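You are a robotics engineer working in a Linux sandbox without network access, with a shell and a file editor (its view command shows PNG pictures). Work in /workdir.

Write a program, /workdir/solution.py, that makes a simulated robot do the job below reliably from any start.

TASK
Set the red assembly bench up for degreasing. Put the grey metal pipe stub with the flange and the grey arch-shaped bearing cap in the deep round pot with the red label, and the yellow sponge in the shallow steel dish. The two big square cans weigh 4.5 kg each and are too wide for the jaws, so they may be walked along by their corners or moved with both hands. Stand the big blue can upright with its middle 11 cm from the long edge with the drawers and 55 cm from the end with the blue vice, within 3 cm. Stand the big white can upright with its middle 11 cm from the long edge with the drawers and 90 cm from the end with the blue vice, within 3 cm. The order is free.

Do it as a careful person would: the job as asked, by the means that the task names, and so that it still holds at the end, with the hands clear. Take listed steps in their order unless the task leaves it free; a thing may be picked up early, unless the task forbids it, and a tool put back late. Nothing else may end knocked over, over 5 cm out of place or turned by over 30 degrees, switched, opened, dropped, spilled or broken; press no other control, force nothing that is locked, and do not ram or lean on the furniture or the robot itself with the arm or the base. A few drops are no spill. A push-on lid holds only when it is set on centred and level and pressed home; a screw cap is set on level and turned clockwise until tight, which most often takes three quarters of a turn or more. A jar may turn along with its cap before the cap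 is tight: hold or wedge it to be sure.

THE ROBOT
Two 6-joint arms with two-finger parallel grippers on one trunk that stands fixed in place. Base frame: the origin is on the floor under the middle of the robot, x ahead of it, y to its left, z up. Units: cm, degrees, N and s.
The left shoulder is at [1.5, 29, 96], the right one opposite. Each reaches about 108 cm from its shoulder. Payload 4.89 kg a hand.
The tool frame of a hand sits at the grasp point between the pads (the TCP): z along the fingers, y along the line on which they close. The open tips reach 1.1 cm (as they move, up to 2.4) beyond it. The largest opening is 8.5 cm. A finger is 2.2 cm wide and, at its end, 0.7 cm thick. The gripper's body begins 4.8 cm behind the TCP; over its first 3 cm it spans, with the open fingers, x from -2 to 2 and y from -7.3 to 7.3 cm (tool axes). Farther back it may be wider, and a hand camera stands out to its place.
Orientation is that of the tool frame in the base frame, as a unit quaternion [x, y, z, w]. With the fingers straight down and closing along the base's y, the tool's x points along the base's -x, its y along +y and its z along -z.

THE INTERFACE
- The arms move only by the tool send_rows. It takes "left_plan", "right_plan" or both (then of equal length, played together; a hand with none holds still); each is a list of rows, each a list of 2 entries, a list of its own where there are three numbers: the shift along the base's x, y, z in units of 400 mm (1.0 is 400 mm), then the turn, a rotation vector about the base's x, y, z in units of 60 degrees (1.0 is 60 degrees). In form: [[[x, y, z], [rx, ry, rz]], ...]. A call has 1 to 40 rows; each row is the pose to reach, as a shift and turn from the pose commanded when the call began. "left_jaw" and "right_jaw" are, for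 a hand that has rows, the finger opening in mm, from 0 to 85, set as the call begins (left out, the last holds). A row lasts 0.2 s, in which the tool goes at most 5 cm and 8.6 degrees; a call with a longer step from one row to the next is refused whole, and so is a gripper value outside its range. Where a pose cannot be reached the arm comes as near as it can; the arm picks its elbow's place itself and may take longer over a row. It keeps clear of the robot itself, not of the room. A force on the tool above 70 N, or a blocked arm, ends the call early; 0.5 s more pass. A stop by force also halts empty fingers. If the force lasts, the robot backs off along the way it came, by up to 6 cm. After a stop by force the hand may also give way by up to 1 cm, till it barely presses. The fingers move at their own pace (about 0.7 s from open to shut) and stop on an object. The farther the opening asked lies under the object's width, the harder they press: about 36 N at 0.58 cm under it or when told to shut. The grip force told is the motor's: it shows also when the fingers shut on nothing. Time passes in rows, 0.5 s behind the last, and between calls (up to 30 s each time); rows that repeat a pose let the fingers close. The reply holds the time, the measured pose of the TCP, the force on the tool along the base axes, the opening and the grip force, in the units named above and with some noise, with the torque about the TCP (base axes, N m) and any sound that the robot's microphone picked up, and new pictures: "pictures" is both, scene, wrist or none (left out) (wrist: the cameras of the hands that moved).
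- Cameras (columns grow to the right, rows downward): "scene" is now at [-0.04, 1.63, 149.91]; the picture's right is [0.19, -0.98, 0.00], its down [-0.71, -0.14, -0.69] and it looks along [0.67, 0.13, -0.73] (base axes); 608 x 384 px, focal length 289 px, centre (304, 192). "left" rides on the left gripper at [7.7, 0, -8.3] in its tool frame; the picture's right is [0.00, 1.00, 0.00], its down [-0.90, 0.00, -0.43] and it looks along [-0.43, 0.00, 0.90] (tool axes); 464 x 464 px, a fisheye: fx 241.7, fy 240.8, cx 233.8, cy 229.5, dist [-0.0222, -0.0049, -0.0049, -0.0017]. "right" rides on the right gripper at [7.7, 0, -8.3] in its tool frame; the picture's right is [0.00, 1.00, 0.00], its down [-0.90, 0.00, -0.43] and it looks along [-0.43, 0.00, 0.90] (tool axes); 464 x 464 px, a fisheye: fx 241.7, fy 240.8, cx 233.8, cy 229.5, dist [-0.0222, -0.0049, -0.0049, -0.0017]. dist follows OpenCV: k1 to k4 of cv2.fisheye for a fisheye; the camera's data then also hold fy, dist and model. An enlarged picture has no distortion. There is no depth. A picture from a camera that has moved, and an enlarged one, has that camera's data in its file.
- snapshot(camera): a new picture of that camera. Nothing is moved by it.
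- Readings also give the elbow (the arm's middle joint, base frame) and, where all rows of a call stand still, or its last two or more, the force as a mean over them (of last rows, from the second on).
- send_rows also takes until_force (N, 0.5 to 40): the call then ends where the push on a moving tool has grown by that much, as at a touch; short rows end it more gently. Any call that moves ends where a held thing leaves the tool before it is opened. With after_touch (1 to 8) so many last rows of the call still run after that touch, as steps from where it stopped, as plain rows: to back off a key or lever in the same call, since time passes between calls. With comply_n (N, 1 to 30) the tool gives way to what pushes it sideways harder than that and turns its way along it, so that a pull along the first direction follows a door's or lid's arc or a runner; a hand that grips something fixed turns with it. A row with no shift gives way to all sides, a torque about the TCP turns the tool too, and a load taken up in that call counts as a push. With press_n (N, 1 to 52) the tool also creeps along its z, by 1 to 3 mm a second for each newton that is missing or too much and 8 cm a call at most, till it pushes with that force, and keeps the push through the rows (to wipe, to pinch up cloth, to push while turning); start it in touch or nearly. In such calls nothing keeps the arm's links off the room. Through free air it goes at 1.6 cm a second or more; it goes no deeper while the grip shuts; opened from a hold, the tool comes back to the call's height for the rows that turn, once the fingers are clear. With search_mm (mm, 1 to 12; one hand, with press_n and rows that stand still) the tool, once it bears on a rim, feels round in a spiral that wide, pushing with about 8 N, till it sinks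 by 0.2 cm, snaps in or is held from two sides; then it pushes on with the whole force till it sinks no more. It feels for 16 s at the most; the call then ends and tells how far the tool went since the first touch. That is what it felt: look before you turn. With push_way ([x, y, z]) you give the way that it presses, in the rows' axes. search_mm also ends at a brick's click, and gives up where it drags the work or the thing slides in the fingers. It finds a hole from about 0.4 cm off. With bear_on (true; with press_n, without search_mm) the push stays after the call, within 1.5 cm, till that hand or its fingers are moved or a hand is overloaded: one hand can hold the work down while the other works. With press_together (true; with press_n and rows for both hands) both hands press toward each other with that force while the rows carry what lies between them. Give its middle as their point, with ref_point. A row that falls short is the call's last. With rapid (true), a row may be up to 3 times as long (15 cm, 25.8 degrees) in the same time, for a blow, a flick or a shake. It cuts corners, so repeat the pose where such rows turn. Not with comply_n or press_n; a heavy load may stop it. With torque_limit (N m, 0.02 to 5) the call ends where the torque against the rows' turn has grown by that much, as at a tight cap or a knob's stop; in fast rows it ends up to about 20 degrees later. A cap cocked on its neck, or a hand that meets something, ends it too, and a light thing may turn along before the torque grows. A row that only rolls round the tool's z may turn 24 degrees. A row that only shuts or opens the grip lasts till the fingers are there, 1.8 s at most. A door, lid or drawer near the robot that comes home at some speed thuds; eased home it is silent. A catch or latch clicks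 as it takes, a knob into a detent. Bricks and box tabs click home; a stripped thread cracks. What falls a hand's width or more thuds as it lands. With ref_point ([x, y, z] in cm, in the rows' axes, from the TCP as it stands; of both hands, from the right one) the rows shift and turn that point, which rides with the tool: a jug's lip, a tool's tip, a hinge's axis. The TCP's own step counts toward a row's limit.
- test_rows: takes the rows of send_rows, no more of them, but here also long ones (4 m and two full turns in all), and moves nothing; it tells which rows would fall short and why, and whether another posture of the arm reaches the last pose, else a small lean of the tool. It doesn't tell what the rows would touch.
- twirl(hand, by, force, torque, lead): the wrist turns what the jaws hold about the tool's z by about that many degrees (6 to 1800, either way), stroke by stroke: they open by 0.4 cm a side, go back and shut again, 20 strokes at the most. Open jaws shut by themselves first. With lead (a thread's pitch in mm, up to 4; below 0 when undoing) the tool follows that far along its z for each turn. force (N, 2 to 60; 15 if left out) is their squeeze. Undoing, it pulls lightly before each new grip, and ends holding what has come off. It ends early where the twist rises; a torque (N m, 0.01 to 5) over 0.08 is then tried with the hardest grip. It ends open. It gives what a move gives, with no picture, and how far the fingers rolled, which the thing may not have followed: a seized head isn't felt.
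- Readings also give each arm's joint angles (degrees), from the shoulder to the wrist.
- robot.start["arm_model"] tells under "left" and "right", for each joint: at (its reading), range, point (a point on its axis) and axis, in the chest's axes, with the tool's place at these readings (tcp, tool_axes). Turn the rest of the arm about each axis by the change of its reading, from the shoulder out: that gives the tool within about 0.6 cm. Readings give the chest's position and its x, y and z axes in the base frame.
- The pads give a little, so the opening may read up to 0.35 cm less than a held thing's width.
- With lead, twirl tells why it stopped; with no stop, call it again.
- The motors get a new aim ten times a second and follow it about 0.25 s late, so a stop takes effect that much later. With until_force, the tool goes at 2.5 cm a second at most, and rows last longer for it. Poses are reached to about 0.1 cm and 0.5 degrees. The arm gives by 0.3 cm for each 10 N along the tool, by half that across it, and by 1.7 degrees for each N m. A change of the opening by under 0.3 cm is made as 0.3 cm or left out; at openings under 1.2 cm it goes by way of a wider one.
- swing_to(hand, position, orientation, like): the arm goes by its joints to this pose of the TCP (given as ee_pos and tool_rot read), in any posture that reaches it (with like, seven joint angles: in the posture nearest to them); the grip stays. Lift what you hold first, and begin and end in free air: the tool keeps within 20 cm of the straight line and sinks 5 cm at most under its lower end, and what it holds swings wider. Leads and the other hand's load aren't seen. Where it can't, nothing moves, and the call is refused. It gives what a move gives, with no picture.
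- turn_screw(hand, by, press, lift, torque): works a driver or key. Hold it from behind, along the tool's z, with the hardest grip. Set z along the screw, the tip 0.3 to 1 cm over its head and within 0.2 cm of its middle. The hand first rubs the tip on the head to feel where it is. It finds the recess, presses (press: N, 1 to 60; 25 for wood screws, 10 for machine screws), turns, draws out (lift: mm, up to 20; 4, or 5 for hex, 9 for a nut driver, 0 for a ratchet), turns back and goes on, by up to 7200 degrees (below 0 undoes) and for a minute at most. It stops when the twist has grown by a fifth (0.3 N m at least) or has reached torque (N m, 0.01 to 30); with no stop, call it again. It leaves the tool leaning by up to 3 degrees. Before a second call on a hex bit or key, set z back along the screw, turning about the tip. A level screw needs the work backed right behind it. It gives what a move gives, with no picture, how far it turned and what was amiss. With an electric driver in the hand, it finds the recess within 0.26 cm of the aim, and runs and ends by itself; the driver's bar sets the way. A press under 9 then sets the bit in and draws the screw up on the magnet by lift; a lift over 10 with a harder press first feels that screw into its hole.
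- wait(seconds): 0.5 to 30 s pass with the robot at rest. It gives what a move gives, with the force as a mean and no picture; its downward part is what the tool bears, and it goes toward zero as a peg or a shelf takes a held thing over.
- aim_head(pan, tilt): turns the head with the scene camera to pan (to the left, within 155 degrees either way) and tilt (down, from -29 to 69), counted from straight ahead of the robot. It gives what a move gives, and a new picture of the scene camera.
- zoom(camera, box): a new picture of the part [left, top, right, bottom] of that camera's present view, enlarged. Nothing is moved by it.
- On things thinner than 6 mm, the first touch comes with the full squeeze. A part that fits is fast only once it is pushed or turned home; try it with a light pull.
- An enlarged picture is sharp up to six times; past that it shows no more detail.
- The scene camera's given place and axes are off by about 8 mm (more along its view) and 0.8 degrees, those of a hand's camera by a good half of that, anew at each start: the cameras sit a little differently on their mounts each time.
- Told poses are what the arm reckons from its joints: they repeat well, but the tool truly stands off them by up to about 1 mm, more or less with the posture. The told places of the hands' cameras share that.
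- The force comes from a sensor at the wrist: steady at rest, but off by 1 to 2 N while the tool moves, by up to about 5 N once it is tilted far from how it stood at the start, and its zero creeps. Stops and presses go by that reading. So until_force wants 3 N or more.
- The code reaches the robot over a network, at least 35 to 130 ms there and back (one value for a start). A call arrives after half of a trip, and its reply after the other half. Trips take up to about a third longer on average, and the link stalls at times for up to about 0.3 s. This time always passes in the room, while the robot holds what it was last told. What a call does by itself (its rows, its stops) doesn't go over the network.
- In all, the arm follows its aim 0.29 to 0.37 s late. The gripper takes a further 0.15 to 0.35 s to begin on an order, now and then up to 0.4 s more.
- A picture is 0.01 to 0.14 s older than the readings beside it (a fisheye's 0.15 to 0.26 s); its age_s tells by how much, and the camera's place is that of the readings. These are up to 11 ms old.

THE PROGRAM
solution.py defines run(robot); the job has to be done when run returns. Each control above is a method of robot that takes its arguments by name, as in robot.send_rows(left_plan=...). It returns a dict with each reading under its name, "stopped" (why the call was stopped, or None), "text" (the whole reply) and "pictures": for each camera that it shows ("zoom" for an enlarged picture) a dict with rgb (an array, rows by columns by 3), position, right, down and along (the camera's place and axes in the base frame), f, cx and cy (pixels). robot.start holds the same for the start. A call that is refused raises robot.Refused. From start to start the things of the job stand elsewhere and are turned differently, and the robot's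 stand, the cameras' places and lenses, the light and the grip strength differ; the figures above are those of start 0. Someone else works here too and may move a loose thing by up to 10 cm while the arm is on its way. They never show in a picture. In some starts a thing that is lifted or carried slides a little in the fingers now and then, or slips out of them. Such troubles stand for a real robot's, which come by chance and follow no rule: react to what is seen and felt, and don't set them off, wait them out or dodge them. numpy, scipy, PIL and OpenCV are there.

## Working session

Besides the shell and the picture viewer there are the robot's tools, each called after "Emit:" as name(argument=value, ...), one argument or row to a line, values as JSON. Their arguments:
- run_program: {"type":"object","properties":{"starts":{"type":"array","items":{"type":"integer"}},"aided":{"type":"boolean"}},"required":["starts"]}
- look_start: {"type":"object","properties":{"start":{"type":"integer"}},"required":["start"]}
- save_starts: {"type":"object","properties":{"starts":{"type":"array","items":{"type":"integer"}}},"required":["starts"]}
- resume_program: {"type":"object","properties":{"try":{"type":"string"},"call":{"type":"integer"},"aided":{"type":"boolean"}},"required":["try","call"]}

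Start 0 reads:
time: 0.0
left_ee_pos: [34.3, 18.12, 133.58]
left_tool_rot: [0.0, 1.0, 0.0, -0.001]
left_contact_force: [0.0, 0.0, 0.0]
left_wrist_torque: [0.0, 0.0, 0.0]
left_gripper_width: 8.51
left_grasp_force: 0.1
left_joint angles: [19.0, -12.2, 0.0, 71.1, 58.8, 90.0, 19.0]
left_elbow: [-2.71, 44.29, 137.5]
right_ee_pos: [44.07, -17.7, 124.19]
right_tool_rot: [0.0, 1.0, 0.0, 0.002]
right_contact_force: [0.0, 0.0, 0.0]
right_wrist_torque: [0.0, 0.0, 0.0]
right_gripper_width: 8.51
right_grasp_force: 0.0
right_joint angles: [15.3, -6.5, 0.0, 81.5, 75.2, 90.0, 15.3]
right_elbow: [1.2, -42.6, 138.2]
chest position: [0.01, -0.01, 96.0]
chest axes: [[1.0, 0.0004, 0.0], [-0.0004, 1.0, 0.0], [0.0, 0.0, 1.0]]
head pan, tilt: [10.8, 46.6]
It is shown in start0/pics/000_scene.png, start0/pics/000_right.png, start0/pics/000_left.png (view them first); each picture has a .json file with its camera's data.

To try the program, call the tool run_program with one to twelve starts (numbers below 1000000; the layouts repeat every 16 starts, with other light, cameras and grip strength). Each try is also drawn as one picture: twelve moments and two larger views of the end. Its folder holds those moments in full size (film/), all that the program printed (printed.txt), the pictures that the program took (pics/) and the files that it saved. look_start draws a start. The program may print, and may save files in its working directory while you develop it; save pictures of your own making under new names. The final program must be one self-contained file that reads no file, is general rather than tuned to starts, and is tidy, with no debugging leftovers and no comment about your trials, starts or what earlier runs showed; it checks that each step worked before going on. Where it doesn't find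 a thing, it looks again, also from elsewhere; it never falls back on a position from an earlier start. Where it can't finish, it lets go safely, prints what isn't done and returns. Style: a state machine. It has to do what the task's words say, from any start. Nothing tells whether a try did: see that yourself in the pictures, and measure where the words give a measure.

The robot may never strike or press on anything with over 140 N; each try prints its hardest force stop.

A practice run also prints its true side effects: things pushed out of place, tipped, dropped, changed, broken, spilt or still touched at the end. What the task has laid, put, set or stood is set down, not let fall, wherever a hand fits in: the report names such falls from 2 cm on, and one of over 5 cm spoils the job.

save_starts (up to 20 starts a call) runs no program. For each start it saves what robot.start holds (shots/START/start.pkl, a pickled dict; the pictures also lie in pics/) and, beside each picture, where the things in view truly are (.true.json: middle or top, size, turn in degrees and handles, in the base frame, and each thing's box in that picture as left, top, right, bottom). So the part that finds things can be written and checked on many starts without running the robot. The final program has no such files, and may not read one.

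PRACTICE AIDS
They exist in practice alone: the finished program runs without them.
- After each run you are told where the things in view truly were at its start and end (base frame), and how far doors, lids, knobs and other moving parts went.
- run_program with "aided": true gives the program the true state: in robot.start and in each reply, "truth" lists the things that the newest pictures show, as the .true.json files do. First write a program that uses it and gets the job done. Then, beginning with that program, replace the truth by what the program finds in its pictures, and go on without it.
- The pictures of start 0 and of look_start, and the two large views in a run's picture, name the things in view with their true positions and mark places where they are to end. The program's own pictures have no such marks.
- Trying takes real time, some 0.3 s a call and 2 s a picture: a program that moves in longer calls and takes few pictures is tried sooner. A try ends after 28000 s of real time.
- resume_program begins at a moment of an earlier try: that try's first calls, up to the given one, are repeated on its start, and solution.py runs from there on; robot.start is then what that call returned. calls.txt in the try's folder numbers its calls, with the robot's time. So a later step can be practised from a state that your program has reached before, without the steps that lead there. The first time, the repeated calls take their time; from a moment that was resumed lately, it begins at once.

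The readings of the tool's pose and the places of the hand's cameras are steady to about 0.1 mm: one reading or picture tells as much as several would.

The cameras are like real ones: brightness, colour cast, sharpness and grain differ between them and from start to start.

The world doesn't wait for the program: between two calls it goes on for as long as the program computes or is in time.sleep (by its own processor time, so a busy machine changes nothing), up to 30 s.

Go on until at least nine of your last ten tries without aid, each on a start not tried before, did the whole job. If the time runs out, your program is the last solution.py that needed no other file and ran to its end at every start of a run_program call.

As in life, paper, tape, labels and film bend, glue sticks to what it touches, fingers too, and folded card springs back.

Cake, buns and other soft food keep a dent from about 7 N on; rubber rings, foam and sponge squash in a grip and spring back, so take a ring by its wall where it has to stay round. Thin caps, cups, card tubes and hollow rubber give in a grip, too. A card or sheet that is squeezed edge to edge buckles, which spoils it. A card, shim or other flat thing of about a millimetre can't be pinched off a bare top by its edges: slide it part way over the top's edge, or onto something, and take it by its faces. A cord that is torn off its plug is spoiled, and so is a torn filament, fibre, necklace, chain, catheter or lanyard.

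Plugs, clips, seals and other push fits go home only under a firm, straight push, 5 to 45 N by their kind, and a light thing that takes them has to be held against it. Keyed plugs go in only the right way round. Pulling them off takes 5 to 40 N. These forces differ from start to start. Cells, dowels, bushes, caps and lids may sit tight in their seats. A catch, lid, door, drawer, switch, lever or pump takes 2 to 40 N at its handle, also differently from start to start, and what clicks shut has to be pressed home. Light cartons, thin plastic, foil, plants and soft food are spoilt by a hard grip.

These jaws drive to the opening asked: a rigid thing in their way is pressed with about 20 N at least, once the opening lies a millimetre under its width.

```bash
cd /workdir; ls -laR . | head -50; cat start0/pics/*.json; nproc; python3 -V; python3 -c "import numpy, scipy, cv2, PIL; print(numpy.__version__, scipy.__version__, cv2.__version__, PIL.__version__)"; pip list 2>/dev/null
```

```text
.:
total 16
drwxr-xr-x  4 agent agent 4096 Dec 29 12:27 .
drwxr-xr-x 22 root  root  4096 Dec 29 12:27 ..
drwxr-xr-x  2 agent agent 4096 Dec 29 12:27 pics
drwxr-xr-x  3 agent agent 4096 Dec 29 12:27 start0

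./pics:
total 8
drwxr-xr-x 2 agent agent 4096 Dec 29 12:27 .
drwxr-xr-x 4 agent agent 4096 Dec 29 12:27 ..

./start0:
total 12
drwxr-xr-x 3 agent agent 4096 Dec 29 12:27 .
drwxr-xr-x 4 agent agent 4096 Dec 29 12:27 ..
drwxr-xr-x 2 agent agent 4096 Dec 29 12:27 pics

./start0/pics:
total 968
drwxr-xr-x 2 agent agent   4096 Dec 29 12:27 .
drwxr-xr-x 3 agent agent   4096 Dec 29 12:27 ..
-rw-r--r-- 1 agent agent    271 Jan  1  1970 000_left.json
-rw-r--r-- 1 agent agent 287759 Jan  1  1970 000_left.png
-rw-r--r-- 1 agent agent    273 Jan  1  1970 000_right.json
-rw-r--r-- 1 agent agent 318961 Jan  1  1970 000_right.png
-rw-r--r-- 1 agent agent    195 Jan  1  1970 000_scene.json
-rw-r--r-- 1 agent agent 357415 Jan  1  1970 000_scene.png
{"position": [26.6, 17.99, 141.89], "right": [-0.0013, 1.0, 0.0013], "down": [0.9035, 0.0005, 0.4287], "along": [0.4287, 0.0017, -0.9035], "f": 241.7, "cx": 233.8, "cy": 229.5, "fy": 240.8, "dist": [-0.0222, -0.0049, -0.0049, -0.0017], "model": "fisheye", "age_s": 0.194}{"position": [36.36, -17.69, 132.44], "right": [-0.0011, 1.0, 0.0015], "down": [0.9016, 0.0003, 0.4327], "along": [0.4327, 0.0019, -0.9016], "f": 241.7, "cx": 233.8, "cy": 229.5, "fy": 240.8, "dist": [-0.0222, -0.0049, -0.0049, -0.0017], "model": "fisheye", "age_s": 0.238}{"position": [-0.04, 1.63, 149.91], "right": [0.1882, -0.9821, 0.0], "down": [-0.7141, -0.1368, -0.6866], "along": [0.6743, 0.1292, -0.7271], "f": 289.0, "cx": 304.0, "cy": 192.0, "age_s": 0.027}2
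Python 3.13.15
2.3.5 1.16.1 4.12.0 12.3.0
```

View /workdir/start0/pics/000_scene.png

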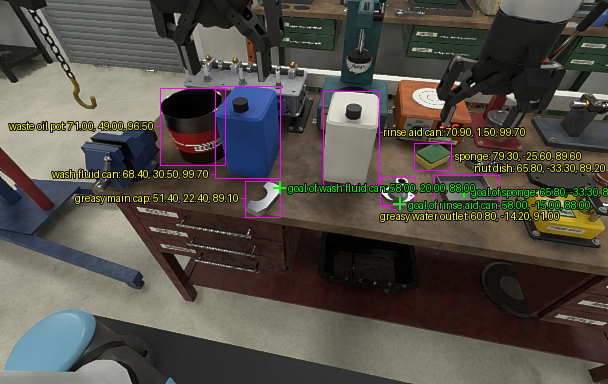

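View /workdir/start0/pics/000_right.png

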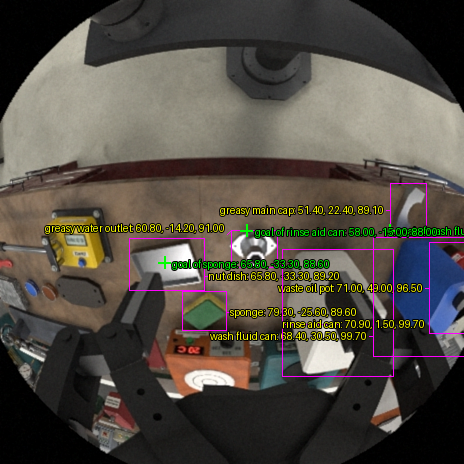

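View /workdir/start0/pics/000_left.png

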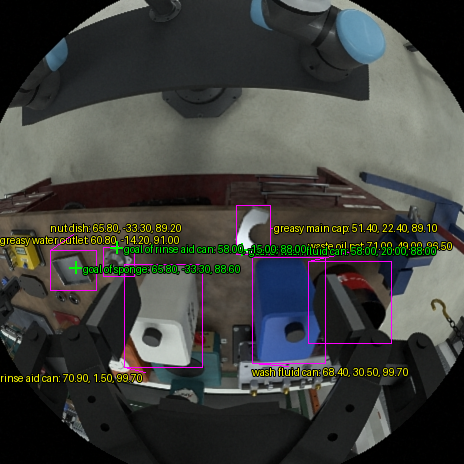

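Emit:
save_starts(
  starts=[0,1,2,3,4,5,6,7,8,9,10,11,12,13,14,15],
)

```text
shots/0: start.pkl, pics/000_scene.true.json, pics/000_right.true.json, pics/000_left.true.json
shots/1: start.pkl, pics/000_scene.true.json, pics/000_right.true.json, pics/000_left.true.json
shots/2: start.pkl, pics/000_scene.true.json, pics/000_right.true.json, pics/000_left.true.json
shots/3: start.pkl, pics/000_scene.true.json, pics/000_right.true.json, pics/000_left.true.json
shots/4: start.pkl, pics/000_scene.true.json, pics/000_right.true.json, pics/000_left.true.json
shots/5: start.pkl, pics/000_scene.true.json, pics/000_right.true.json, pics/000_left.true.json
shots/6: start.pkl, pics/000_scene.true.json, pics/000_right.true.json, pics/000_left.true.json
shots/7: start.pkl, pics/000_scene.true.json, pics/000_right.true.json, pics/000_left.true.json
shots/8: start.pkl, pics/000_scene.true.json, pics/000_right.true.json, pics/000_left.true.json
shots/9: start.pkl, pics/000_scene.true.json, pics/000_right.true.json, pics/000_left.true.json
shots/10: start.pkl, pics/000_scene.true.json, pics/000_right.true.json, pics/000_left.true.json
shots/11: start.pkl, pics/000_scene.true.json, pics/000_right.true.json, pics/000_left.true.json
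shots/12: start.pkl, pics/000_scene.true.json, pics/000_right.true.json, pics/000_left.true.json
shots/13: start.pkl, pics/000_scene.true.json, pics/000_right.true.json, pics/000_left.true.json
shots/14: start.pkl, pics/000_scene.true.json, pics/000_right.true.json, pics/000_left.true.json
shots/15: start.pkl, pics/000_scene.true.json, pics/000_right.true.json, pics/000_left.true.json
```

```bash
cd /workdir; ls -R shots/0; cat shots/0/pics/000_scene.true.json; echo; cat shots/0/pics/000_left.true.json; python3 -c "
import pickle
s=pickle.load(open('shots/0/start.pkl','rb'))
for k,v in s.items():
    if k=='pictures':
        for c,p in v.items(): print(c,{kk:(vv if kk!='rgb' else vv.shape) for kk,vv in p.items()})
    else: print(k,':',v)
"
```

```text
shots/0:
pics
start.pkl

shots/0/pics:
000_left.json
000_left.png
000_left.true.json
000_right.json
000_right.png
000_right.true.json
000_scene.json
000_scene.png
000_scene.true.json
{"time_s": 0.0, "things": [{"name": "greasy water outlet", "centre": [60.8, -14.2, 91.0], "size": [9.6, 6.8, 6.0], "yaw": 91.0, "tilt": 0, "foot_top_z": [88.0, 94.0], "box": [380, 177, 415, 205]}, {"name": "waste oil pot", "centre": [71.0, 49.0, 96.5], "size": [18.0, 17.5, 17.0], "yaw": -169.0, "tilt": 0, "foot_top_z": [88.0, 105.0], "box": [160, 88, 225, 165]}, {"name": "greasy main cap", "centre": [51.4, 22.4, 89.1], "size": [11.0, 5.2, 2.2], "yaw": -18.0, "tilt": 0, "foot_top_z": [88.0, 90.2], "box": [245, 181, 280, 217]}, {"name": "sponge", "centre": [79.3, -25.6, 89.6], "corners": [[74.1, -24.3, 88.3], [80.1, -30.9, 88.3], [84.5, -26.9, 88.3], [78.5, -20.2, 89.7]], "top_z": 91.2, "box": [414, 143, 451, 170]}, {"name": "nut dish", "centre": [65.8, -33.3, 89.2], "size": [14.0, 10.0, 2.5], "yaw": 102.0, "tilt": 0, "foot_top_z": [88.0, 90.5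], "box": [434, 175, 499, 206]}, {"name": "wash fluid can", "centre": [68.4, 30.5, 99.7], "size": [17.0, 13.0, 23.5], "yaw": -180.0, "tilt": 0, "foot_top_z": [88.0, 111.5], "box": [215, 86, 280, 178]}, {"name": "assembly bench top", "top": [82.0, -25.0, 88.0], "size": [196.0, 66.0], "yaw": -90.0}, {"name": "rinse aid can", "centre": [70.9, 1.5, 99.7], "size": [17.0, 13.0, 23.5], "yaw": -180.0, "tilt": 0, "foot_top_z": [88.0, 111.5], "box": [323, 91, 379, 185]}]}
{"time_s": 0.0, "things": [{"name": "greasy water outlet", "centre": [60.8, -14.2, 91.0], "size": [9.6, 6.8, 6.0], "yaw": 91.0, "tilt": 0, "foot_top_z": [88.0, 94.0], "box": [103, 247, 134, 276]}, {"name": "waste oil pot", "centre": [71.0, 49.0, 96.5], "size": [18.0, 17.5, 17.0], "yaw": -169.0, "tilt": 0, "foot_top_z": [88.0, 105.0], "box": [308, 261, 391, 343]}, {"name": "greasy main cap", "centre": [51.4, 22.4, 89.1], "size": [11.0, 5.2, 2.2], "yaw": -18.0, "tilt": 0, "foot_top_z": [88.0, 90.2], "box": [236, 205, 270, 254]}, {"name": "sponge", "centre": [79.3, -25.6, 89.6], "corners": [[74.1, -24.3, 88.3], [80.1, -30.9, 88.3], [84.5, -26.9, 88.3], [78.5, -20.2, 89.7]], "top_z": 91.2}, {"name": "nut dish", "centre": [65.8, -33.3, 89.2], "size": [14.0, 10.0, 2.5], "yaw": 102.0, "tilt": 0, "foot_top_z": [88.0, 90.5], "box": [50, 250, 96, 290]}, {"name": "wash fluid can", "centre": [68.4, 30.5, 99.7], "size": [17.0, 13.0, 23.5], "yaw": -180.0, "tilt": 0, "foot_top_z": [88.0, 111.5], "box": [252, 257, 325, 363]}, {"name": "assembly bench top", "top": [82.0, -25.0, 88.0], "size": [196.0, 66.0], "yaw": -90.0}, {"name": "rinse aid can", "centre": [70.9, 1.5, 99.7], "size": [17.0, 13.0, 23.5], "yaw": -180.0, "tilt": 0, "foot_top_z": [88.0, 111.5], "box": [124, 264, 202, 367]}]}stopped : None
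text : time: 0.0
left_ee_pos: [34.3, 18.12, 133.58]
left_tool_rot: [0.0, 1.0, 0.0, -0.001]
left_contact_force: [0.0, 0.0, 0.0]
left_wrist_torque: [0.0, 0.0, 0.0]
left_gripper_width: 8.51
left_grasp_force: 0.1
left_joint angles: [19.0, -12.2, 0.0, 71.1, 58.8, 90.0, 19.0]
left_elbow: [-2.71, 44.29, 137.5]
right_ee_pos: [44.07, -17.7, 124.19]
right_tool_rot: [0.0, 1.0, 0.0, 0.002]
right_contact_force: [0.0, 0.0, 0.0]
right_wrist_torque: [0.0, 0.0, 0.0]
right_gripper_width: 8.51
right_grasp_force: 0.0
right_joint angles: [15.3, -6.5, 0.0, 81.5, 75.2, 90.0, 15.3]
right_elbow: [1.2, -42.6, 138.2]
chest position: [0.01, -0.01, 96.0]
chest axes: [[1.0, 0.0004, 0.0], [-0.0004, 1.0, 0.0], [0.0, 0.0, 1.0]]
head pan, tilt: [10.8, 46.6]
time : 0.0
left_ee_pos : [34.3, 18.12, 133.58]
left_tool_rot : [0.0, 1.0, 0.0, -0.001]
left_contact_force : [0.0, 0.0, 0.0]
left_wrist_torque : [0.0, 0.0, 0.0]
left_gripper_width : 8.51
left_grasp_force : 0.1
left_joint angles : [19.0, -12.2, 0.0, 71.1, 58.8, 90.0, 19.0]
left_elbow : [-2.71, 44.29, 137.5]
right_ee_pos : [44.07, -17.7, 124.19]
right_tool_rot : [0.0, 1.0, 0.0, 0.002]
right_contact_force : [0.0, 0.0, 0.0]
right_wrist_torque : [0.0, 0.0, 0.0]
right_gripper_width : 8.51
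right_grasp_force : 0.0
right_joint angles : [15.3, -6.5, 0.0, 81.5, 75.2, 90.0, 15.3]
right_elbow : [1.2, -42.6, 138.2]
chest position : [0.01, -0.01, 96.0]
chest axes : [[1.0, 0.0004, 0.0], [-0.0004, 1.0, 0.0], [0.0, 0.0, 1.0]]
head pan, tilt : [10.8, 46.6]
scene {'position': array([-4.0000e-02,  1.6300e+00,  1.4991e+02]), 'right': array([ 0.1882, -0.9821,  0.    ]), 'down': array([-0.7141, -0.1368, -0.6866]), 'along': array([ 0.6743,  0.1292, -0.7271]), 'f': 289.0, 'cx': 304.0, 'cy': 192.0, 'age_s': 0.027, 'rgb': (384, 608, 3)}
right {'position': array([ 36.36, -17.69, 132.44]), 'right': array([-0.0011,  1.    ,  0.0015]), 'down': array([9.016e-01, 3.000e-04, 4.327e-01]), 'along': array([ 0.4327,  0.0019, -0.9016]), 'f': 241.7, 'cx': 233.8, 'cy': 229.5, 'fy': 240.8, 'dist': array([-0.0222, -0.0049, -0.0049, -0.0017]), 'model': 'fisheye', 'age_s': 0.238, 'rgb': (464, 464, 3)}
left {'position': array([ 26.6 ,  17.99, 141.89]), 'right': array([-0.0013,  1.    ,  0.0013]), 'down': array([9.035e-01, 5.000e-04, 4.287e-01]), 'along': array([ 0.4287,  0.0017, -0.9035]), 'f': 241.7, 'cx': 233.8, 'cy': 229.5, 'fy': 240.8, 'dist': array([-0.0222, -0.0049, -0.0049, -0.0017]), 'model': 'fisheye', 'age_s': 0.194, 'rgb': (464, 464, 3)}
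arm_model : {'left': {'at': [18.98, -12.22, 0.0, 71.12, 58.84, 90.0, 19.0], 'range': [[-170.0, 170.0], [-95.0, 112.0], [0.0, 0.0], [2.0, 164.0], [-66.0, 273.0], [-170.0, 170.0], [-175.0, 175.0]], 'point': [[6.0, 42.0, 0.0], [1.51, 28.95, 0.0], [1.51, 28.95, 0.0], [-2.73, 44.26, 41.54], [29.01, 33.35, 61.79], [24.88, 21.34, 61.79], [34.33, 18.09, 51.78]], 'axis': [[0.0, 0.0, -1.0], [0.3252, 0.9456, 0.0], [0.0, 0.0, 0.0], [0.3252, 0.9456, 0.0], [-0.3252, -0.9456, 0.0], [0.9456, -0.3252, -0.001], [0.0009, -0.0003, 1.0]], 'slides': [False, False, False, False, False, False, False], 'tcp': [34.31, 18.09, 37.57], 'tool_axes': [[-1.0, -0.0004, 0.0009], [-0.0004, 1.0, 0.0003], [-0.0009, 0.0003, -1.0]]}, 'right': {'at': [15.29, -6.53, 0.0, 81.53, 75.21, 90.02, 15.28], 'range': [[-170.0, 170.0], [-95.0, 112.0], [0.0, 0.0], [2.0, 164.0], [-66.0, 273.0], [-170.0, 170.0], [-175.0, 175.0]], 'point': [[6.0, -42.0, 0.0], [2.36, -28.69, 0.0], [2.36, -28.69, 0.0], [1.16, -42.6, 42.22], [37.68, -32.62, 52.37], [34.33, -20.36, 52.37], [44.01, -17.72, 42.4]], 'axis': [[0.0, 0.0, 1.0], [-0.2636, 0.9646, 0.0], [0.0, 0.0, 0.0], [-0.2636, 0.9646, 0.0], [0.2636, -0.9646, 0.0], [-0.9646, -0.2636, -0.0036], [0.0035, 0.0007, -1.0]], 'slides': [False, False, False, False, False, False, False], 'tcp': [44.07, -17.71, 28.2], 'tool_axes': [[-1.0, -0.0002, -0.0035], [-0.0002, 1.0, 0.0007], [0.0035, 0.0007, -1.0]]}}
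```

```bash
cd /workdir; cat > tab.py <<'E'
import json,pickle,sys
import numpy as np
def truth(s):
    d={}
    for c in ('scene','left','right'):
        for t in json.load(open(f'shots/{s}/pics/000_{c}.true.json'))['things']:
            d.setdefault(t['name'],t)
    return d
if __name__=='__main__':
  for s in map(int,sys.argv[1:]):
    st=pickle.load(open(f'shots/{s}/start.pkl','rb'))
    print('---',s,st['left_ee_pos'],st['right_ee_pos'],st['head pan, tilt'],st['chest position'],st['pictures']['scene']['f'],st['pictures']['scene']['position'])
    for n,t in sorted(truth(s).items()):
        print('   ',n,t.get('centre',t.get('top')),t.get('size'),t.get('yaw'),t.get('tilt'),t.get('corners',''))
E
python3 tab.py $(seq 0 15)
python3 -c "
from PIL import Image
for k in range(2):
    W=Image.new('RGB',(608*3,384*3))
    for i in range(8):
        W.paste(Image.open(f'shots/{i+8*k}/pics/000_scene.png'),(608*(i%3),384*(i//3)))
    W.save(f'pics/m{k}.png')
"
```

```text
--- 0 [34.3, 18.12, 133.58] [44.07, -17.7, 124.19] [10.8, 46.6] [0.01, -0.01, 96.0] 289.0 [-4.0000e-02  1.6300e+00  1.4991e+02]
    assembly bench top [82.0, -25.0, 88.0] [196.0, 66.0] -90.0 None 
    greasy main cap [51.4, 22.4, 89.1] [11.0, 5.2, 2.2] -18.0 0 
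    greasy water outlet [60.8, -14.2, 91.0] [9.6, 6.8, 6.0] 91.0 0 
    nut dish [65.8, -33.3, 89.2] [14.0, 10.0, 2.5] 102.0 0 
    rinse aid can [70.9, 1.5, 99.7] [17.0, 13.0, 23.5] -180.0 0 
    sponge [79.3, -25.6, 89.6] None None None [[74.1, -24.3, 88.3], [80.1, -30.9, 88.3], [84.5, -26.9, 88.3], [78.5, -20.2, 89.7]]
    wash fluid can [68.4, 30.5, 99.7] [17.0, 13.0, 23.5] -180.0 0 
    waste oil pot [71.0, 49.0, 96.5] [18.0, 17.5, 17.0] -169.0 0 
--- 1 [35.8, 14.83, 132.49] [44.09, -17.44, 124.04] [6.7, 40.3] [-0.01, -0.02, 96.01] 301.6 [  0.61   1.08 150.9 ]
    assembly bench top [87.0, -25.0, 88.0] [196.0, 66.0] -90.0 None 
    greasy main cap [55.2, 14.2, 89.1] [11.0, 5.2, 2.2] 74.0 0 
    greasy water outlet [56.0, -3.6, 91.0] [9.6, 6.8, 6.0] -13.0 0 
    nut dish [59.8, -36.7, 89.2] [14.0, 10.0, 2.5] -174.0 0 
    rinse aid can [75.9, -11.1, 99.7] [17.0, 13.0, 23.5] -180.0 0 
    sponge [85.7, -34.1, 89.6] None None None [[80.7, -32.0, 88.3], [81.9, -37.9, 89.7], [90.7, -36.1, 90.9], [89.5, -30.2, 88.3]]
    wash fluid can [78.2, 22.4, 99.7] [17.0, 13.0, 23.5] -180.0 0 
    waste oil pot [78.1, 49.4, 96.5] [18.0, 17.5, 17.0] 69.0 0 
--- 2 [35.85, 14.75, 131.63] [37.63, -9.5, 128.22] [9.4, 30.7] [0.01, -0.01, 96.01] 230.6 [  1.19   1.62 152.52]
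    assembly bench top [87.0, -25.0, 88.0] [196.0, 66.0] -90.0 None 
    greasy main cap [59.7, 26.8, 89.1] [11.0, 5.2, 2.2] 146.0 0 
    greasy water outlet [58.2, 10.5, 91.0] [9.6, 6.8, 6.0] -37.0 0 
    nut dish [84.0, -26.3, 89.2] [14.0, 10.0, 2.5] -14.0 0 
    rinse aid can [84.5, -7.0, 99.7] [17.0, 13.0, 23.5] -180.0 0 
    sponge [63.5, -18.1, 89.6] None None None [[58.1, -17.6, 88.3], [65.1, -23.3, 88.3], [68.9, -18.6, 89.7], [61.9, -12.9, 90.9]]
    wash fluid can [78.2, 8.0, 99.7] [17.0, 13.0, 23.5] -180.0 0 
    waste oil pot [78.5, 49.7, 96.5] [18.0, 17.5, 17.0] 106.0 0 
--- 3 [35.66, 15.27, 132.9] [36.69, -12.62, 130.14] [4.4, 41.6] [-0.0, -0.0, 96.0] 313.8 [  0.54   0.7  150.69]
    assembly bench top [92.0, -30.0, 88.0] [196.0, 66.0] -90.0 None 
    greasy main cap [61.6, 25.8, 89.1] [11.0, 5.2, 2.2] -71.0 0 
    greasy water outlet [68.1, -1.8, 91.0] [9.6, 6.8, 6.0] -167.0 0 
    nut dish [62.6, -42.7, 89.2] [14.0, 10.0, 2.5] 94.0 0 
    rinse aid can [86.2, -3.2, 99.7] [17.0, 13.0, 23.5] -180.0 0 
    sponge [74.4, -44.4, 89.6] None None None [[70.8, -40.4, 88.3], [72.0, -49.2, 88.3], [78.0, -48.4, 89.7], [76.8, -39.6, 90.9]]
    wash fluid can [79.0, 12.0, 99.7] [17.0, 13.0, 23.5] -180.0 0 
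    waste oil pot [86.9, 62.5, 96.5] [18.0, 17.5, 17.0] -4.0 0 
--- 4 [38.28, -6.19, 128.92] [37.32, -41.79, 130.12] [-41.6, 47.0] [0.0, 0.01, 96.0] 237.4 [ -2.11  -5.77 149.85]
    assembly bench top [36.8, -86.3, 88.0] [196.0, 66.0] -135.0 None 
    greasy main cap [49.0, -31.6, 89.1] [11.0, 5.2, 2.2] -127.0 0 
    greasy water outlet [31.8, -59.7, 91.0] [9.6, 6.8, 6.0] -111.0 0 
    nut dish [13.1, -76.0, 89.2] [14.0, 10.0, 2.5] 97.0 0 
    rinse aid can [43.8, -72.4, 99.7] [17.0, 13.0, 23.5] 135.0 0 
    sponge [30.1, -90.0, 89.6] None None None [[25.4, -87.4, 88.3], [29.6, -95.3, 89.7], [34.9, -92.5, 88.3], [30.6, -84.6, 88.3]]
    wash fluid can [54.3, -49.1, 99.7] [17.0, 13.0, 23.5] 135.0 0 
    waste oil pot [83.4, -30.1, 96.5] [18.0, 17.5, 17.0] 167.0 0 
--- 5 [45.2, 14.29, 124.11] [42.07, -21.84, 126.5] [0.5, 40.5] [0.0, -0.01, 96.01] 227.4 [6.6000e-01 8.0000e-02 1.5087e+02]
    greasy main cap [64.8, 48.5, 89.1] [11.0, 5.2, 2.2] -36.0 0 
    greasy water outlet [62.5, 20.1, 91.0] [9.6, 6.8, 6.0] 64.0 0 
    nut dish [58.6, -39.9, 89.2] [14.0, 10.0, 2.5] 77.0 0 
    rinse aid can [76.6, -21.3, 99.7] [17.0, 13.0, 23.5] -180.0 0 
    sponge [71.8, -37.6, 89.6] None None None [[67.0, -40.0, 88.3], [72.2, -42.9, 88.3], [76.6, -35.2, 89.7], [71.4, -32.2, 88.3]]
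    wash fluid can [75.5, -1.4, 99.7] [17.0, 13.0, 23.5] -180.0 0 
    waste oil pot [82.4, 36.9, 96.5] [18.0, 17.5, 17.0] -79.0 0 
--- 6 [38.01, -7.62, 124.07] [38.79, -40.52, 130.22] [-36.3, 30.3] [0.0, -0.02, 96.0] 293.1 [ -0.59  -5.88 152.58]
    assembly bench top [43.8, -86.3, 88.0] [196.0, 66.0] -135.0 None 
    greasy main cap [57.0, -30.7, 89.1] [11.0, 5.2, 2.2] -92.0 0 
    greasy water outlet [40.9, -49.1, 91.0] [9.6, 6.8, 6.0] -6.0 0 
    nut dish [22.5, -76.6, 89.2] [14.0, 10.0, 2.5] -100.0 0 
    rinse aid can [53.2, -71.4, 99.7] [17.0, 13.0, 23.5] 135.0 0 
    sponge [44.0, -84.5, 89.6] None None None [[41.1, -80.0, 89.7], [38.7, -85.5, 88.3], [47.0, -89.0, 88.3], [49.3, -83.5, 88.3]]
    wash fluid can [61.0, -57.9, 99.7] [17.0, 13.0, 23.5] 135.0 0 
    waste oil pot [82.3, -17.7, 96.5] [18.0, 17.5, 17.0] -57.0 0 
--- 7 [38.34, 6.11, 124.13] [48.34, -28.39, 124.09] [1.6, 35.1] [-0.02, -0.02, 95.99] 260.9 [  1.05   0.28 151.77]
    assembly bench top [87.0, -35.0, 88.0] [196.0, 66.0] -90.0 None 
    greasy main cap [60.1, 20.9, 89.1] [11.0, 5.2, 2.2] 176.0 0 
    greasy water outlet [59.9, -28.1, 91.0] [9.6, 6.8, 6.0] -129.0 0 
    nut dish [63.0, -41.5, 89.2] [14.0, 10.0, 2.5] -180.0 0 
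    rinse aid can [76.7, -18.5, 99.7] [17.0, 13.0, 23.5] -180.0 0 
    sponge [72.9, -52.5, 89.6] None None None [[67.7, -51.1, 89.7], [69.7, -56.8, 88.3], [78.1, -53.8, 88.3], [76.2, -48.2, 88.3]]
    wash fluid can [68.8, -1.5, 99.7] [17.0, 13.0, 23.5] -180.0 0 
    waste oil pot [75.9, 40.9, 96.5] [18.0, 17.5, 17.0] 79.0 0 
--- 8 [35.63, 15.23, 132.58] [35.27, -16.07, 133.48] [9.1, 45.4] [-0.01, -0.01, 96.0] 250.8 [1.300e-01 1.390e+00 1.501e+02]
    assembly bench top [92.0, -25.0, 88.0] [196.0, 66.0] -90.0 None 
    greasy main cap [61.1, 28.0, 89.1] [11.0, 5.2, 2.2] -1.0 0 
    greasy water outlet [62.4, -13.7, 91.0] [9.6, 6.8, 6.0] -57.0 0 
    nut dish [65.4, -32.5, 89.2] [14.0, 10.0, 2.5] -10.0 0 
    rinse aid can [84.8, -13.4, 99.7] [17.0, 13.0, 23.5] -180.0 0 
    sponge [79.9, -38.2, 89.6] None None None [[75.2, -40.8, 88.3], [84.1, -41.6, 88.3], [84.6, -35.6, 88.3], [75.7, -34.8, 89.7]]
    wash fluid can [78.5, 12.8, 99.7] [17.0, 13.0, 23.5] -180.0 0 
    waste oil pot [83.2, 41.7, 96.5] [18.0, 17.5, 17.0] -66.0 0 
--- 9 [38.08, 7.42, 124.13] [37.08, -29.56, 130.13] [1.3, 44.3] [-0.01, 0.01, 96.0] 295.9 [  0.33   0.21 150.27]
    greasy main cap [56.8, 19.4, 89.1] [11.0, 5.2, 2.2] 89.0 0 
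    greasy water outlet [60.0, -16.8, 91.0] [9.6, 6.8, 6.0] 151.0 0 
    nut dish [56.6, -48.6, 89.2] [14.0, 10.0, 2.5] -96.0 0 
    rinse aid can [73.9, -31.3, 99.7] [17.0, 13.0, 23.5] -180.0 0 
    sponge [72.9, -46.7, 89.6] None None None [[68.2, -44.1, 90.9], [68.7, -50.0, 88.3], [77.6, -49.3, 88.3], [77.1, -43.4, 89.7]]
    wash fluid can [75.7, 1.4, 99.7] [17.0, 13.0, 23.5] -180.0 0 
    waste oil pot [83.0, 28.7, 96.5] [18.0, 17.5, 17.0] 94.0 0 
--- 10 [43.6, 18.73, 124.13] [36.74, -12.38, 128.13] [12.9, 45.3] [0.01, -0.0, 96.01] 244.6 [2.0000e-02 1.9700e+00 1.5011e+02]
    assembly bench top [87.0, -30.0, 88.0] [196.0, 66.0] -90.0 None 
    greasy main cap [54.3, 46.7, 89.1] [11.0, 5.2, 2.2] 96.0 0 
    greasy water outlet [57.7, -6.1, 91.0] [9.6, 6.8, 6.0] 116.0 0 
    nut dish [71.5, -41.1, 89.2] [14.0, 10.0, 2.5] -5.0 0 
    rinse aid can [81.9, -10.0, 99.7] [17.0, 13.0, 23.5] -180.0 0 
    sponge [85.9, -34.0, 89.6] None None None [[80.9, -35.9, 88.3], [89.6, -37.9, 88.3], [90.9, -32.1, 89.7], [82.2, -30.1, 90.9]]
    wash fluid can [80.1, 5.2, 99.7] [17.0, 13.0, 23.5] -180.0 0 
    waste oil pot [81.4, 41.9, 96.5] [18.0, 17.5, 17.0] -15.0 0 
--- 11 [38.13, 7.21, 126.15] [40.2, -25.02, 129.63] [5.3, 40.9] [-0.01, 0.0, 95.98] 309.3 [  0.59   0.85 150.81]
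    greasy main cap [66.1, 11.3, 89.1] [11.0, 5.2, 2.2] -93.0 0 
    greasy water outlet [62.1, -11.5, 91.0] [9.6, 6.8, 6.0] 25.0 0 
    nut dish [59.4, -44.0, 89.2] [14.0, 10.0, 2.5] 105.0 0 
    rinse aid can [76.2, -27.0, 99.7] [17.0, 13.0, 23.5] -180.0 0 
    sponge [75.4, -49.6, 89.6] None None None [[72.2, -45.3, 88.3], [72.7, -54.2, 88.3], [78.6, -53.9, 88.3], [78.2, -45.0, 89.7]]
    wash fluid can [81.3, 3.5, 99.7] [17.0, 13.0, 23.5] -180.0 0 
    waste oil pot [66.5, 39.9, 96.5] [18.0, 17.5, 17.0] 110.0 0 
--- 12 [46.5, 31.21, 127.41] [37.86, -8.25, 124.11] [11.5, 48.8] [-0.01, -0.01, 95.99] 292.6 [ -0.28   1.69 149.59]
    blanking clamp lever [77.5, -2.2, 128.2] None None None 
    cam cap nut [81.5, 35.5, 105.5] [2.0, 2.3, 2.0] -90.0 0 
    greasy main cap [32.1, 49.8, 89.1] [11.0, 5.2, 2.2] -105.0 0 
    greasy water outlet [41.6, 9.9, 91.0] [9.6, 6.8, 6.0] 96.0 0 
    head spark plug [72.0, 28.0, 104.9] [1.6, 1.9, 6.0] -90.0 0 
    heater setting dial [65.8, -20.0, 93.8] None None None 
    nut dish [35.2, -34.6, 89.2] [14.0, 10.0, 2.5] 166.0 0 
    rinse aid can [46.6, -11.0, 99.7] [17.0, 13.0, 23.5] -180.0 0 
    sponge [58.8, -28.0, 89.6] None None None [[53.7, -26.2, 90.9], [55.2, -32.0, 88.3], [63.9, -29.8, 88.3], [62.4, -24.0, 88.3]]
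    sprung blanking pad [77.0, 2.0, 111.9] None None None 
    vacuum tester clamp [77.0, 2.0, 119.6] None None None 
    wash fluid can [56.3, 22.3, 99.7] [17.0, 13.0, 23.5] -180.0 0 
    waste oil pot [58.2, 45.4, 96.5] [18.0, 17.5, 17.0] 169.0 0 
--- 13 [34.86, 17.03, 133.24] [34.5, -17.85, 131.95] [1.9, 46.1] [0.01, 0.0, 95.98] 297.6 [  0.16   0.3  149.99]
    assembly bench top [82.0, -35.0, 88.0] [196.0, 66.0] -90.0 None 
    greasy main cap [55.4, 34.4, 89.1] [11.0, 5.2, 2.2] 36.0 0 
    greasy water outlet [70.9, -0.2, 91.0] [9.6, 6.8, 6.0] 81.0 0 
    nut dish [54.2, -45.5, 89.2] [14.0, 10.0, 2.5] 37.0 0 
    rinse aid can [66.9, -16.2, 99.7] [17.0, 13.0, 23.5] -180.0 0 
    sponge [73.3, -35.4, 89.6] None None None [[69.9, -31.2, 88.3], [70.7, -40.1, 88.3], [76.7, -39.6, 89.7], [75.9, -30.7, 90.9]]
    wash fluid can [70.2, 21.1, 99.7] [17.0, 13.0, 23.5] -180.0 0 
    waste oil pot [77.4, 44.4, 96.5] [18.0, 17.5, 17.0] -170.0 0 
--- 14 [38.22, -6.55, 129.76] [38.65, -40.56, 131.4] [-28.6, 43.7] [0.01, -0.0, 95.99] 245.2 [ -0.7   -4.3  150.37]
    blue vice jaw [52.4, 15.0, 95.9] None None None 
    blue vice screw [43.7, 13.5, 96.1] None None None 
    greasy main cap [64.6, -25.8, 89.1] [11.0, 5.2, 2.2] -159.0 0 
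    greasy water outlet [53.2, -72.0, 91.0] [9.6, 6.8, 6.0] -178.0 0 
    nut dish [60.4, -86.2, 89.2] [14.0, 10.0, 2.5] -148.0 0 
    rinse aid can [77.0, -61.6, 99.7] [17.0, 13.0, 23.5] -180.0 0 
    sponge [77.6, -76.7, 89.6] None None None [[72.3, -76.3, 88.3], [75.2, -81.5, 88.3], [83.0, -77.0, 90.9], [80.0, -71.8, 88.3]]
    wash fluid can [61.8, -39.3, 99.7] [17.0, 13.0, 23.5] -180.0 0 
    waste oil pot [75.1, -8.2, 96.5] [18.0, 17.5, 17.0] 28.0 0 
--- 15 [44.07, 34.66, 127.59] [38.1, -7.32, 127.25] [8.0, 33.2] [0.01, 0.0, 96.0] 305.6 [  1.08   1.35 152.08]
    assembly bench top [92.0, -5.0, 88.0] [196.0, 66.0] -90.0 None 
    greasy main cap [65.6, 64.8, 89.1] [11.0, 5.2, 2.2] 160.0 0 
    greasy water outlet [59.7, 11.5, 91.0] [9.6, 6.8, 6.0] -86.0 0 
    nut dish [62.9, -20.3, 89.2] [14.0, 10.0, 2.5] -158.0 0 
    rinse aid can [79.4, 13.0, 99.7] [17.0, 13.0, 23.5] -180.0 0 
    sponge [89.6, -12.5, 89.6] None None None [[86.0, -16.5, 88.3], [91.9, -17.4, 88.3], [93.2, -8.5, 89.7], [87.3, -7.6, 88.3]]
    wash fluid can [65.2, 27.8, 99.7] [17.0, 13.0, 23.5] -180.0 0 
    waste oil pot [87.5, 55.4, 96.5] [18.0, 17.5, 17.0] -175.0 0 
```

View /workdir/pics/m0.png

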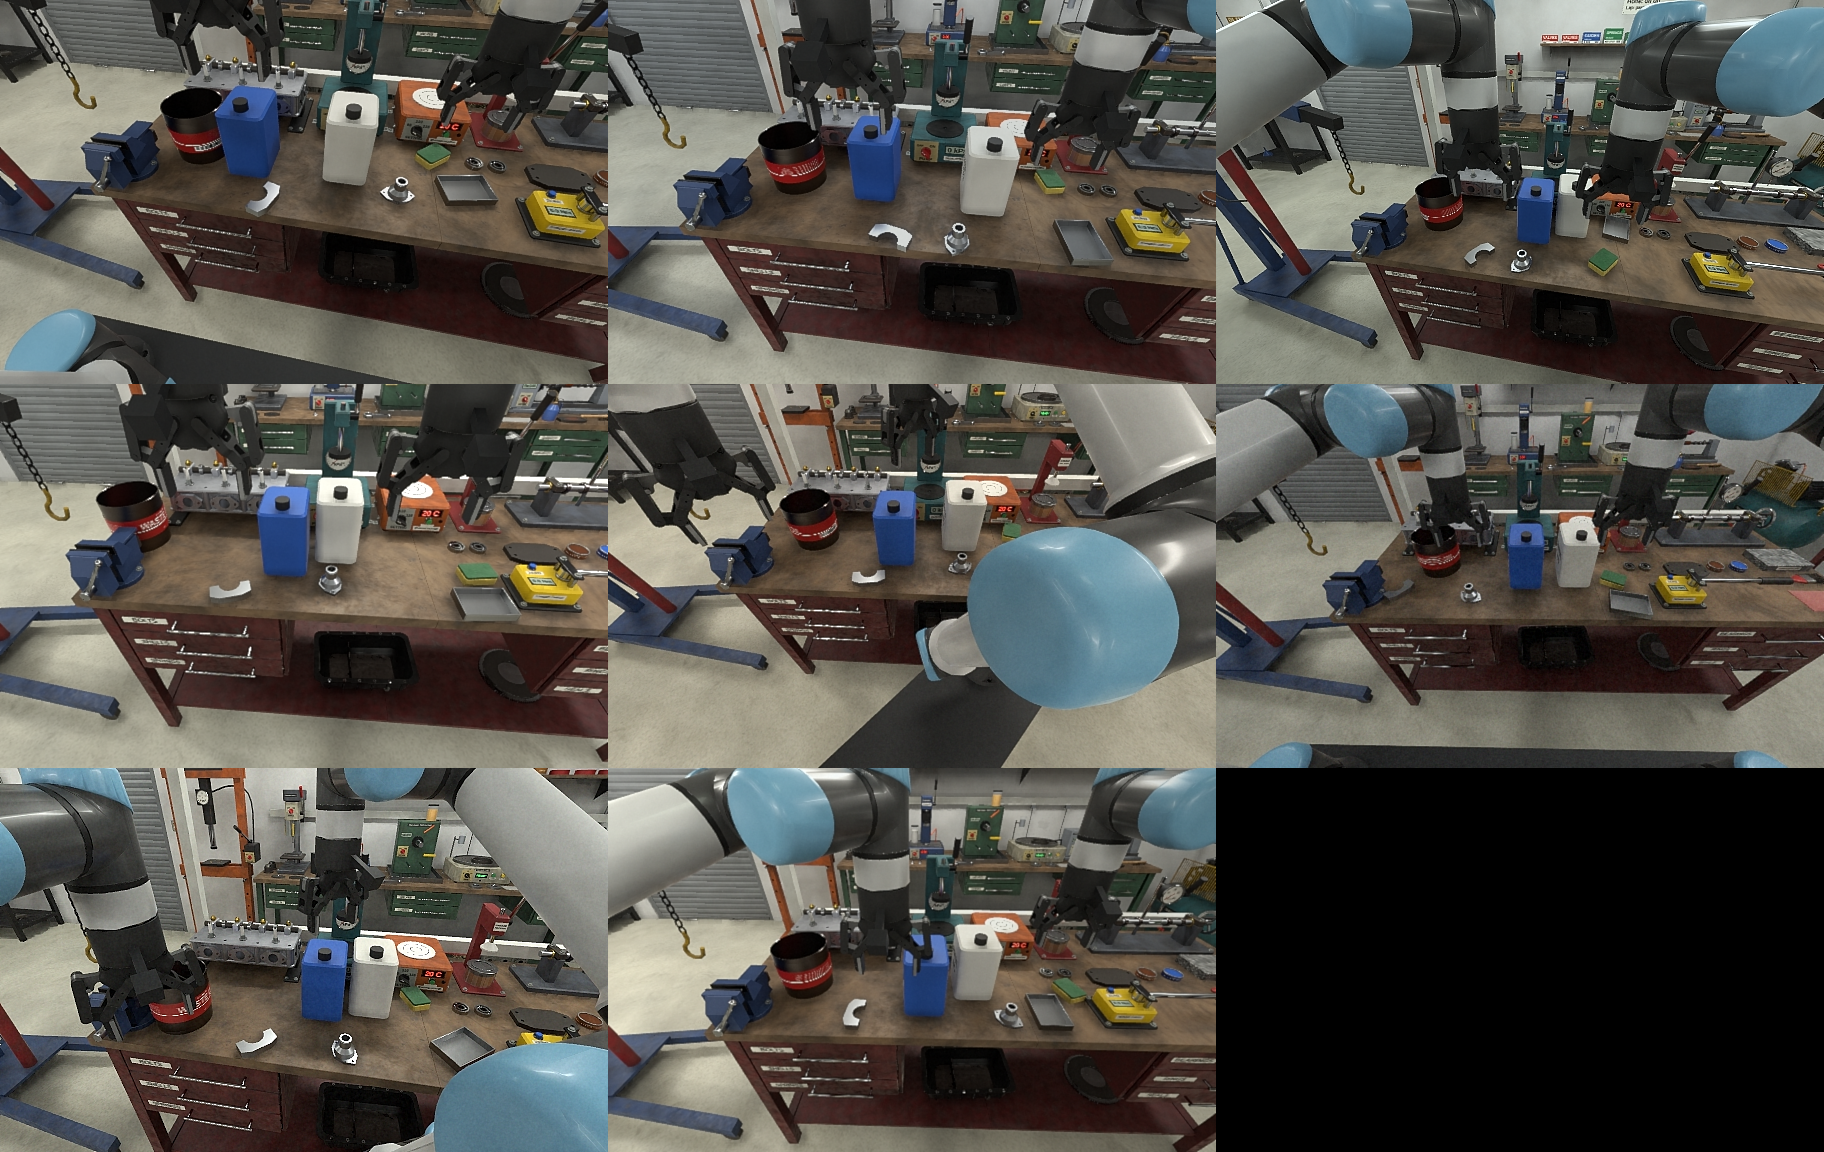

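View /workdir/pics/m1.png

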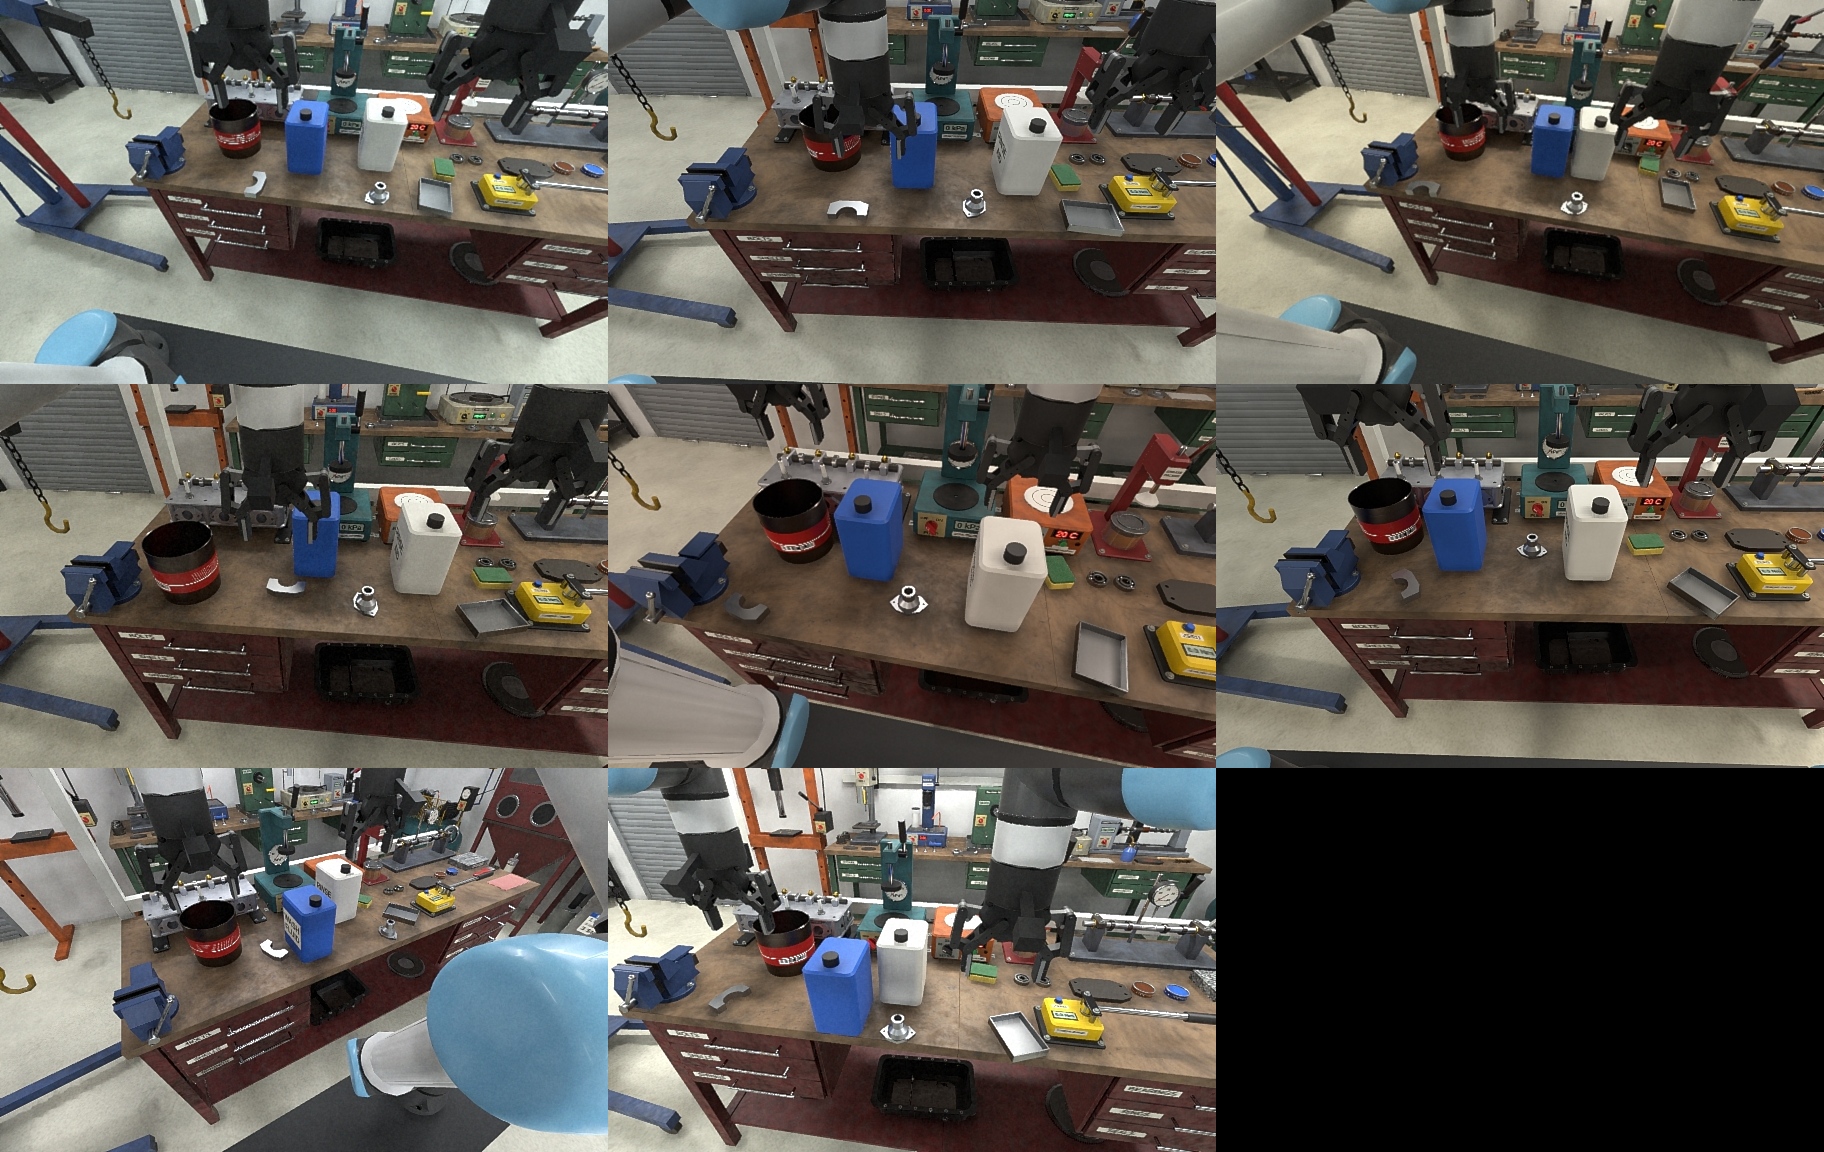

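Emit:
look_start(
  start=4,
)

```text
time: 0.0
left_ee_pos: [38.28, -6.19, 128.92]
left_tool_rot: [0.001, 1.0, 0.0, 0.0]
left_contact_force: [0.0, 0.0, 0.0]
left_wrist_torque: [0.0, 0.0, 0.0]
left_gripper_width: 8.53
left_grasp_force: 0.0
left_joint angles: [42.8, 14.5, 0.0, 51.4, 65.9, 90.0, 42.8]
left_elbow: [13.31, 34.19, 137.11]
right_ee_pos: [37.32, -41.79, 130.12]
right_tool_rot: [0.0, 1.0, 0.0, 0.0]
right_contact_force: [0.0, 0.0, 0.0]
right_wrist_torque: [0.0, 0.0, 0.0]
right_gripper_width: 8.53
right_grasp_force: 0.1
right_joint angles: [-24.9, -22.1, 0.0, 83.2, 61.1, 90.0, -24.9]
right_elbow: [-8.21, -34.6, 135.43]
chest position: [0.0, 0.01, 96.0]
chest axes: [[1.0, -0.0002, 0.0], [0.0002, 1.0, 0.0], [0.0, 0.0, 1.0]]
head pan, tilt: [-41.6, 47.0]
pictures: runs/002_start4/pics/000_scene.png, runs/002_start4/pics/000_right.png, runs/002_start4/pics/000_left.png
```

Emit:
look_start(
  start=14,
)

```text
time: 0.0
left_ee_pos: [38.22, -6.55, 129.76]
left_tool_rot: [0.0, 1.0, 0.0, 0.0]
left_contact_force: [0.0, 0.0, 0.0]
left_wrist_torque: [0.0, 0.0, 0.0]
left_gripper_width: 8.51
left_grasp_force: 0.0
left_joint angles: [43.1, 15.5, 0.0, 48.7, 64.3, 90.0, 43.1]
left_elbow: [13.8, 33.7, 136.9]
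right_ee_pos: [38.65, -40.56, 131.4]
right_tool_rot: [-0.002, 1.0, 0.0, 0.0]
right_contact_force: [0.0, 0.0, 0.0]
right_wrist_torque: [0.0, 0.0, 0.0]
right_gripper_width: 8.51
right_grasp_force: 0.1
right_joint angles: [-21.7, -19.5, 0.0, 79.6, 60.1, 90.0, -21.9]
right_elbow: [-6.91, -36.1, 136.1]
chest position: [0.01, -0.0, 95.99]
chest axes: [[1.0, 0.0004, 0.0], [-0.0004, 1.0, 0.0], [0.0, 0.0, 1.0]]
head pan, tilt: [-28.6, 43.7]
pictures: runs/003_start14/pics/000_scene.png, runs/003_start14/pics/000_right.png, runs/003_start14/pics/000_left.png
```

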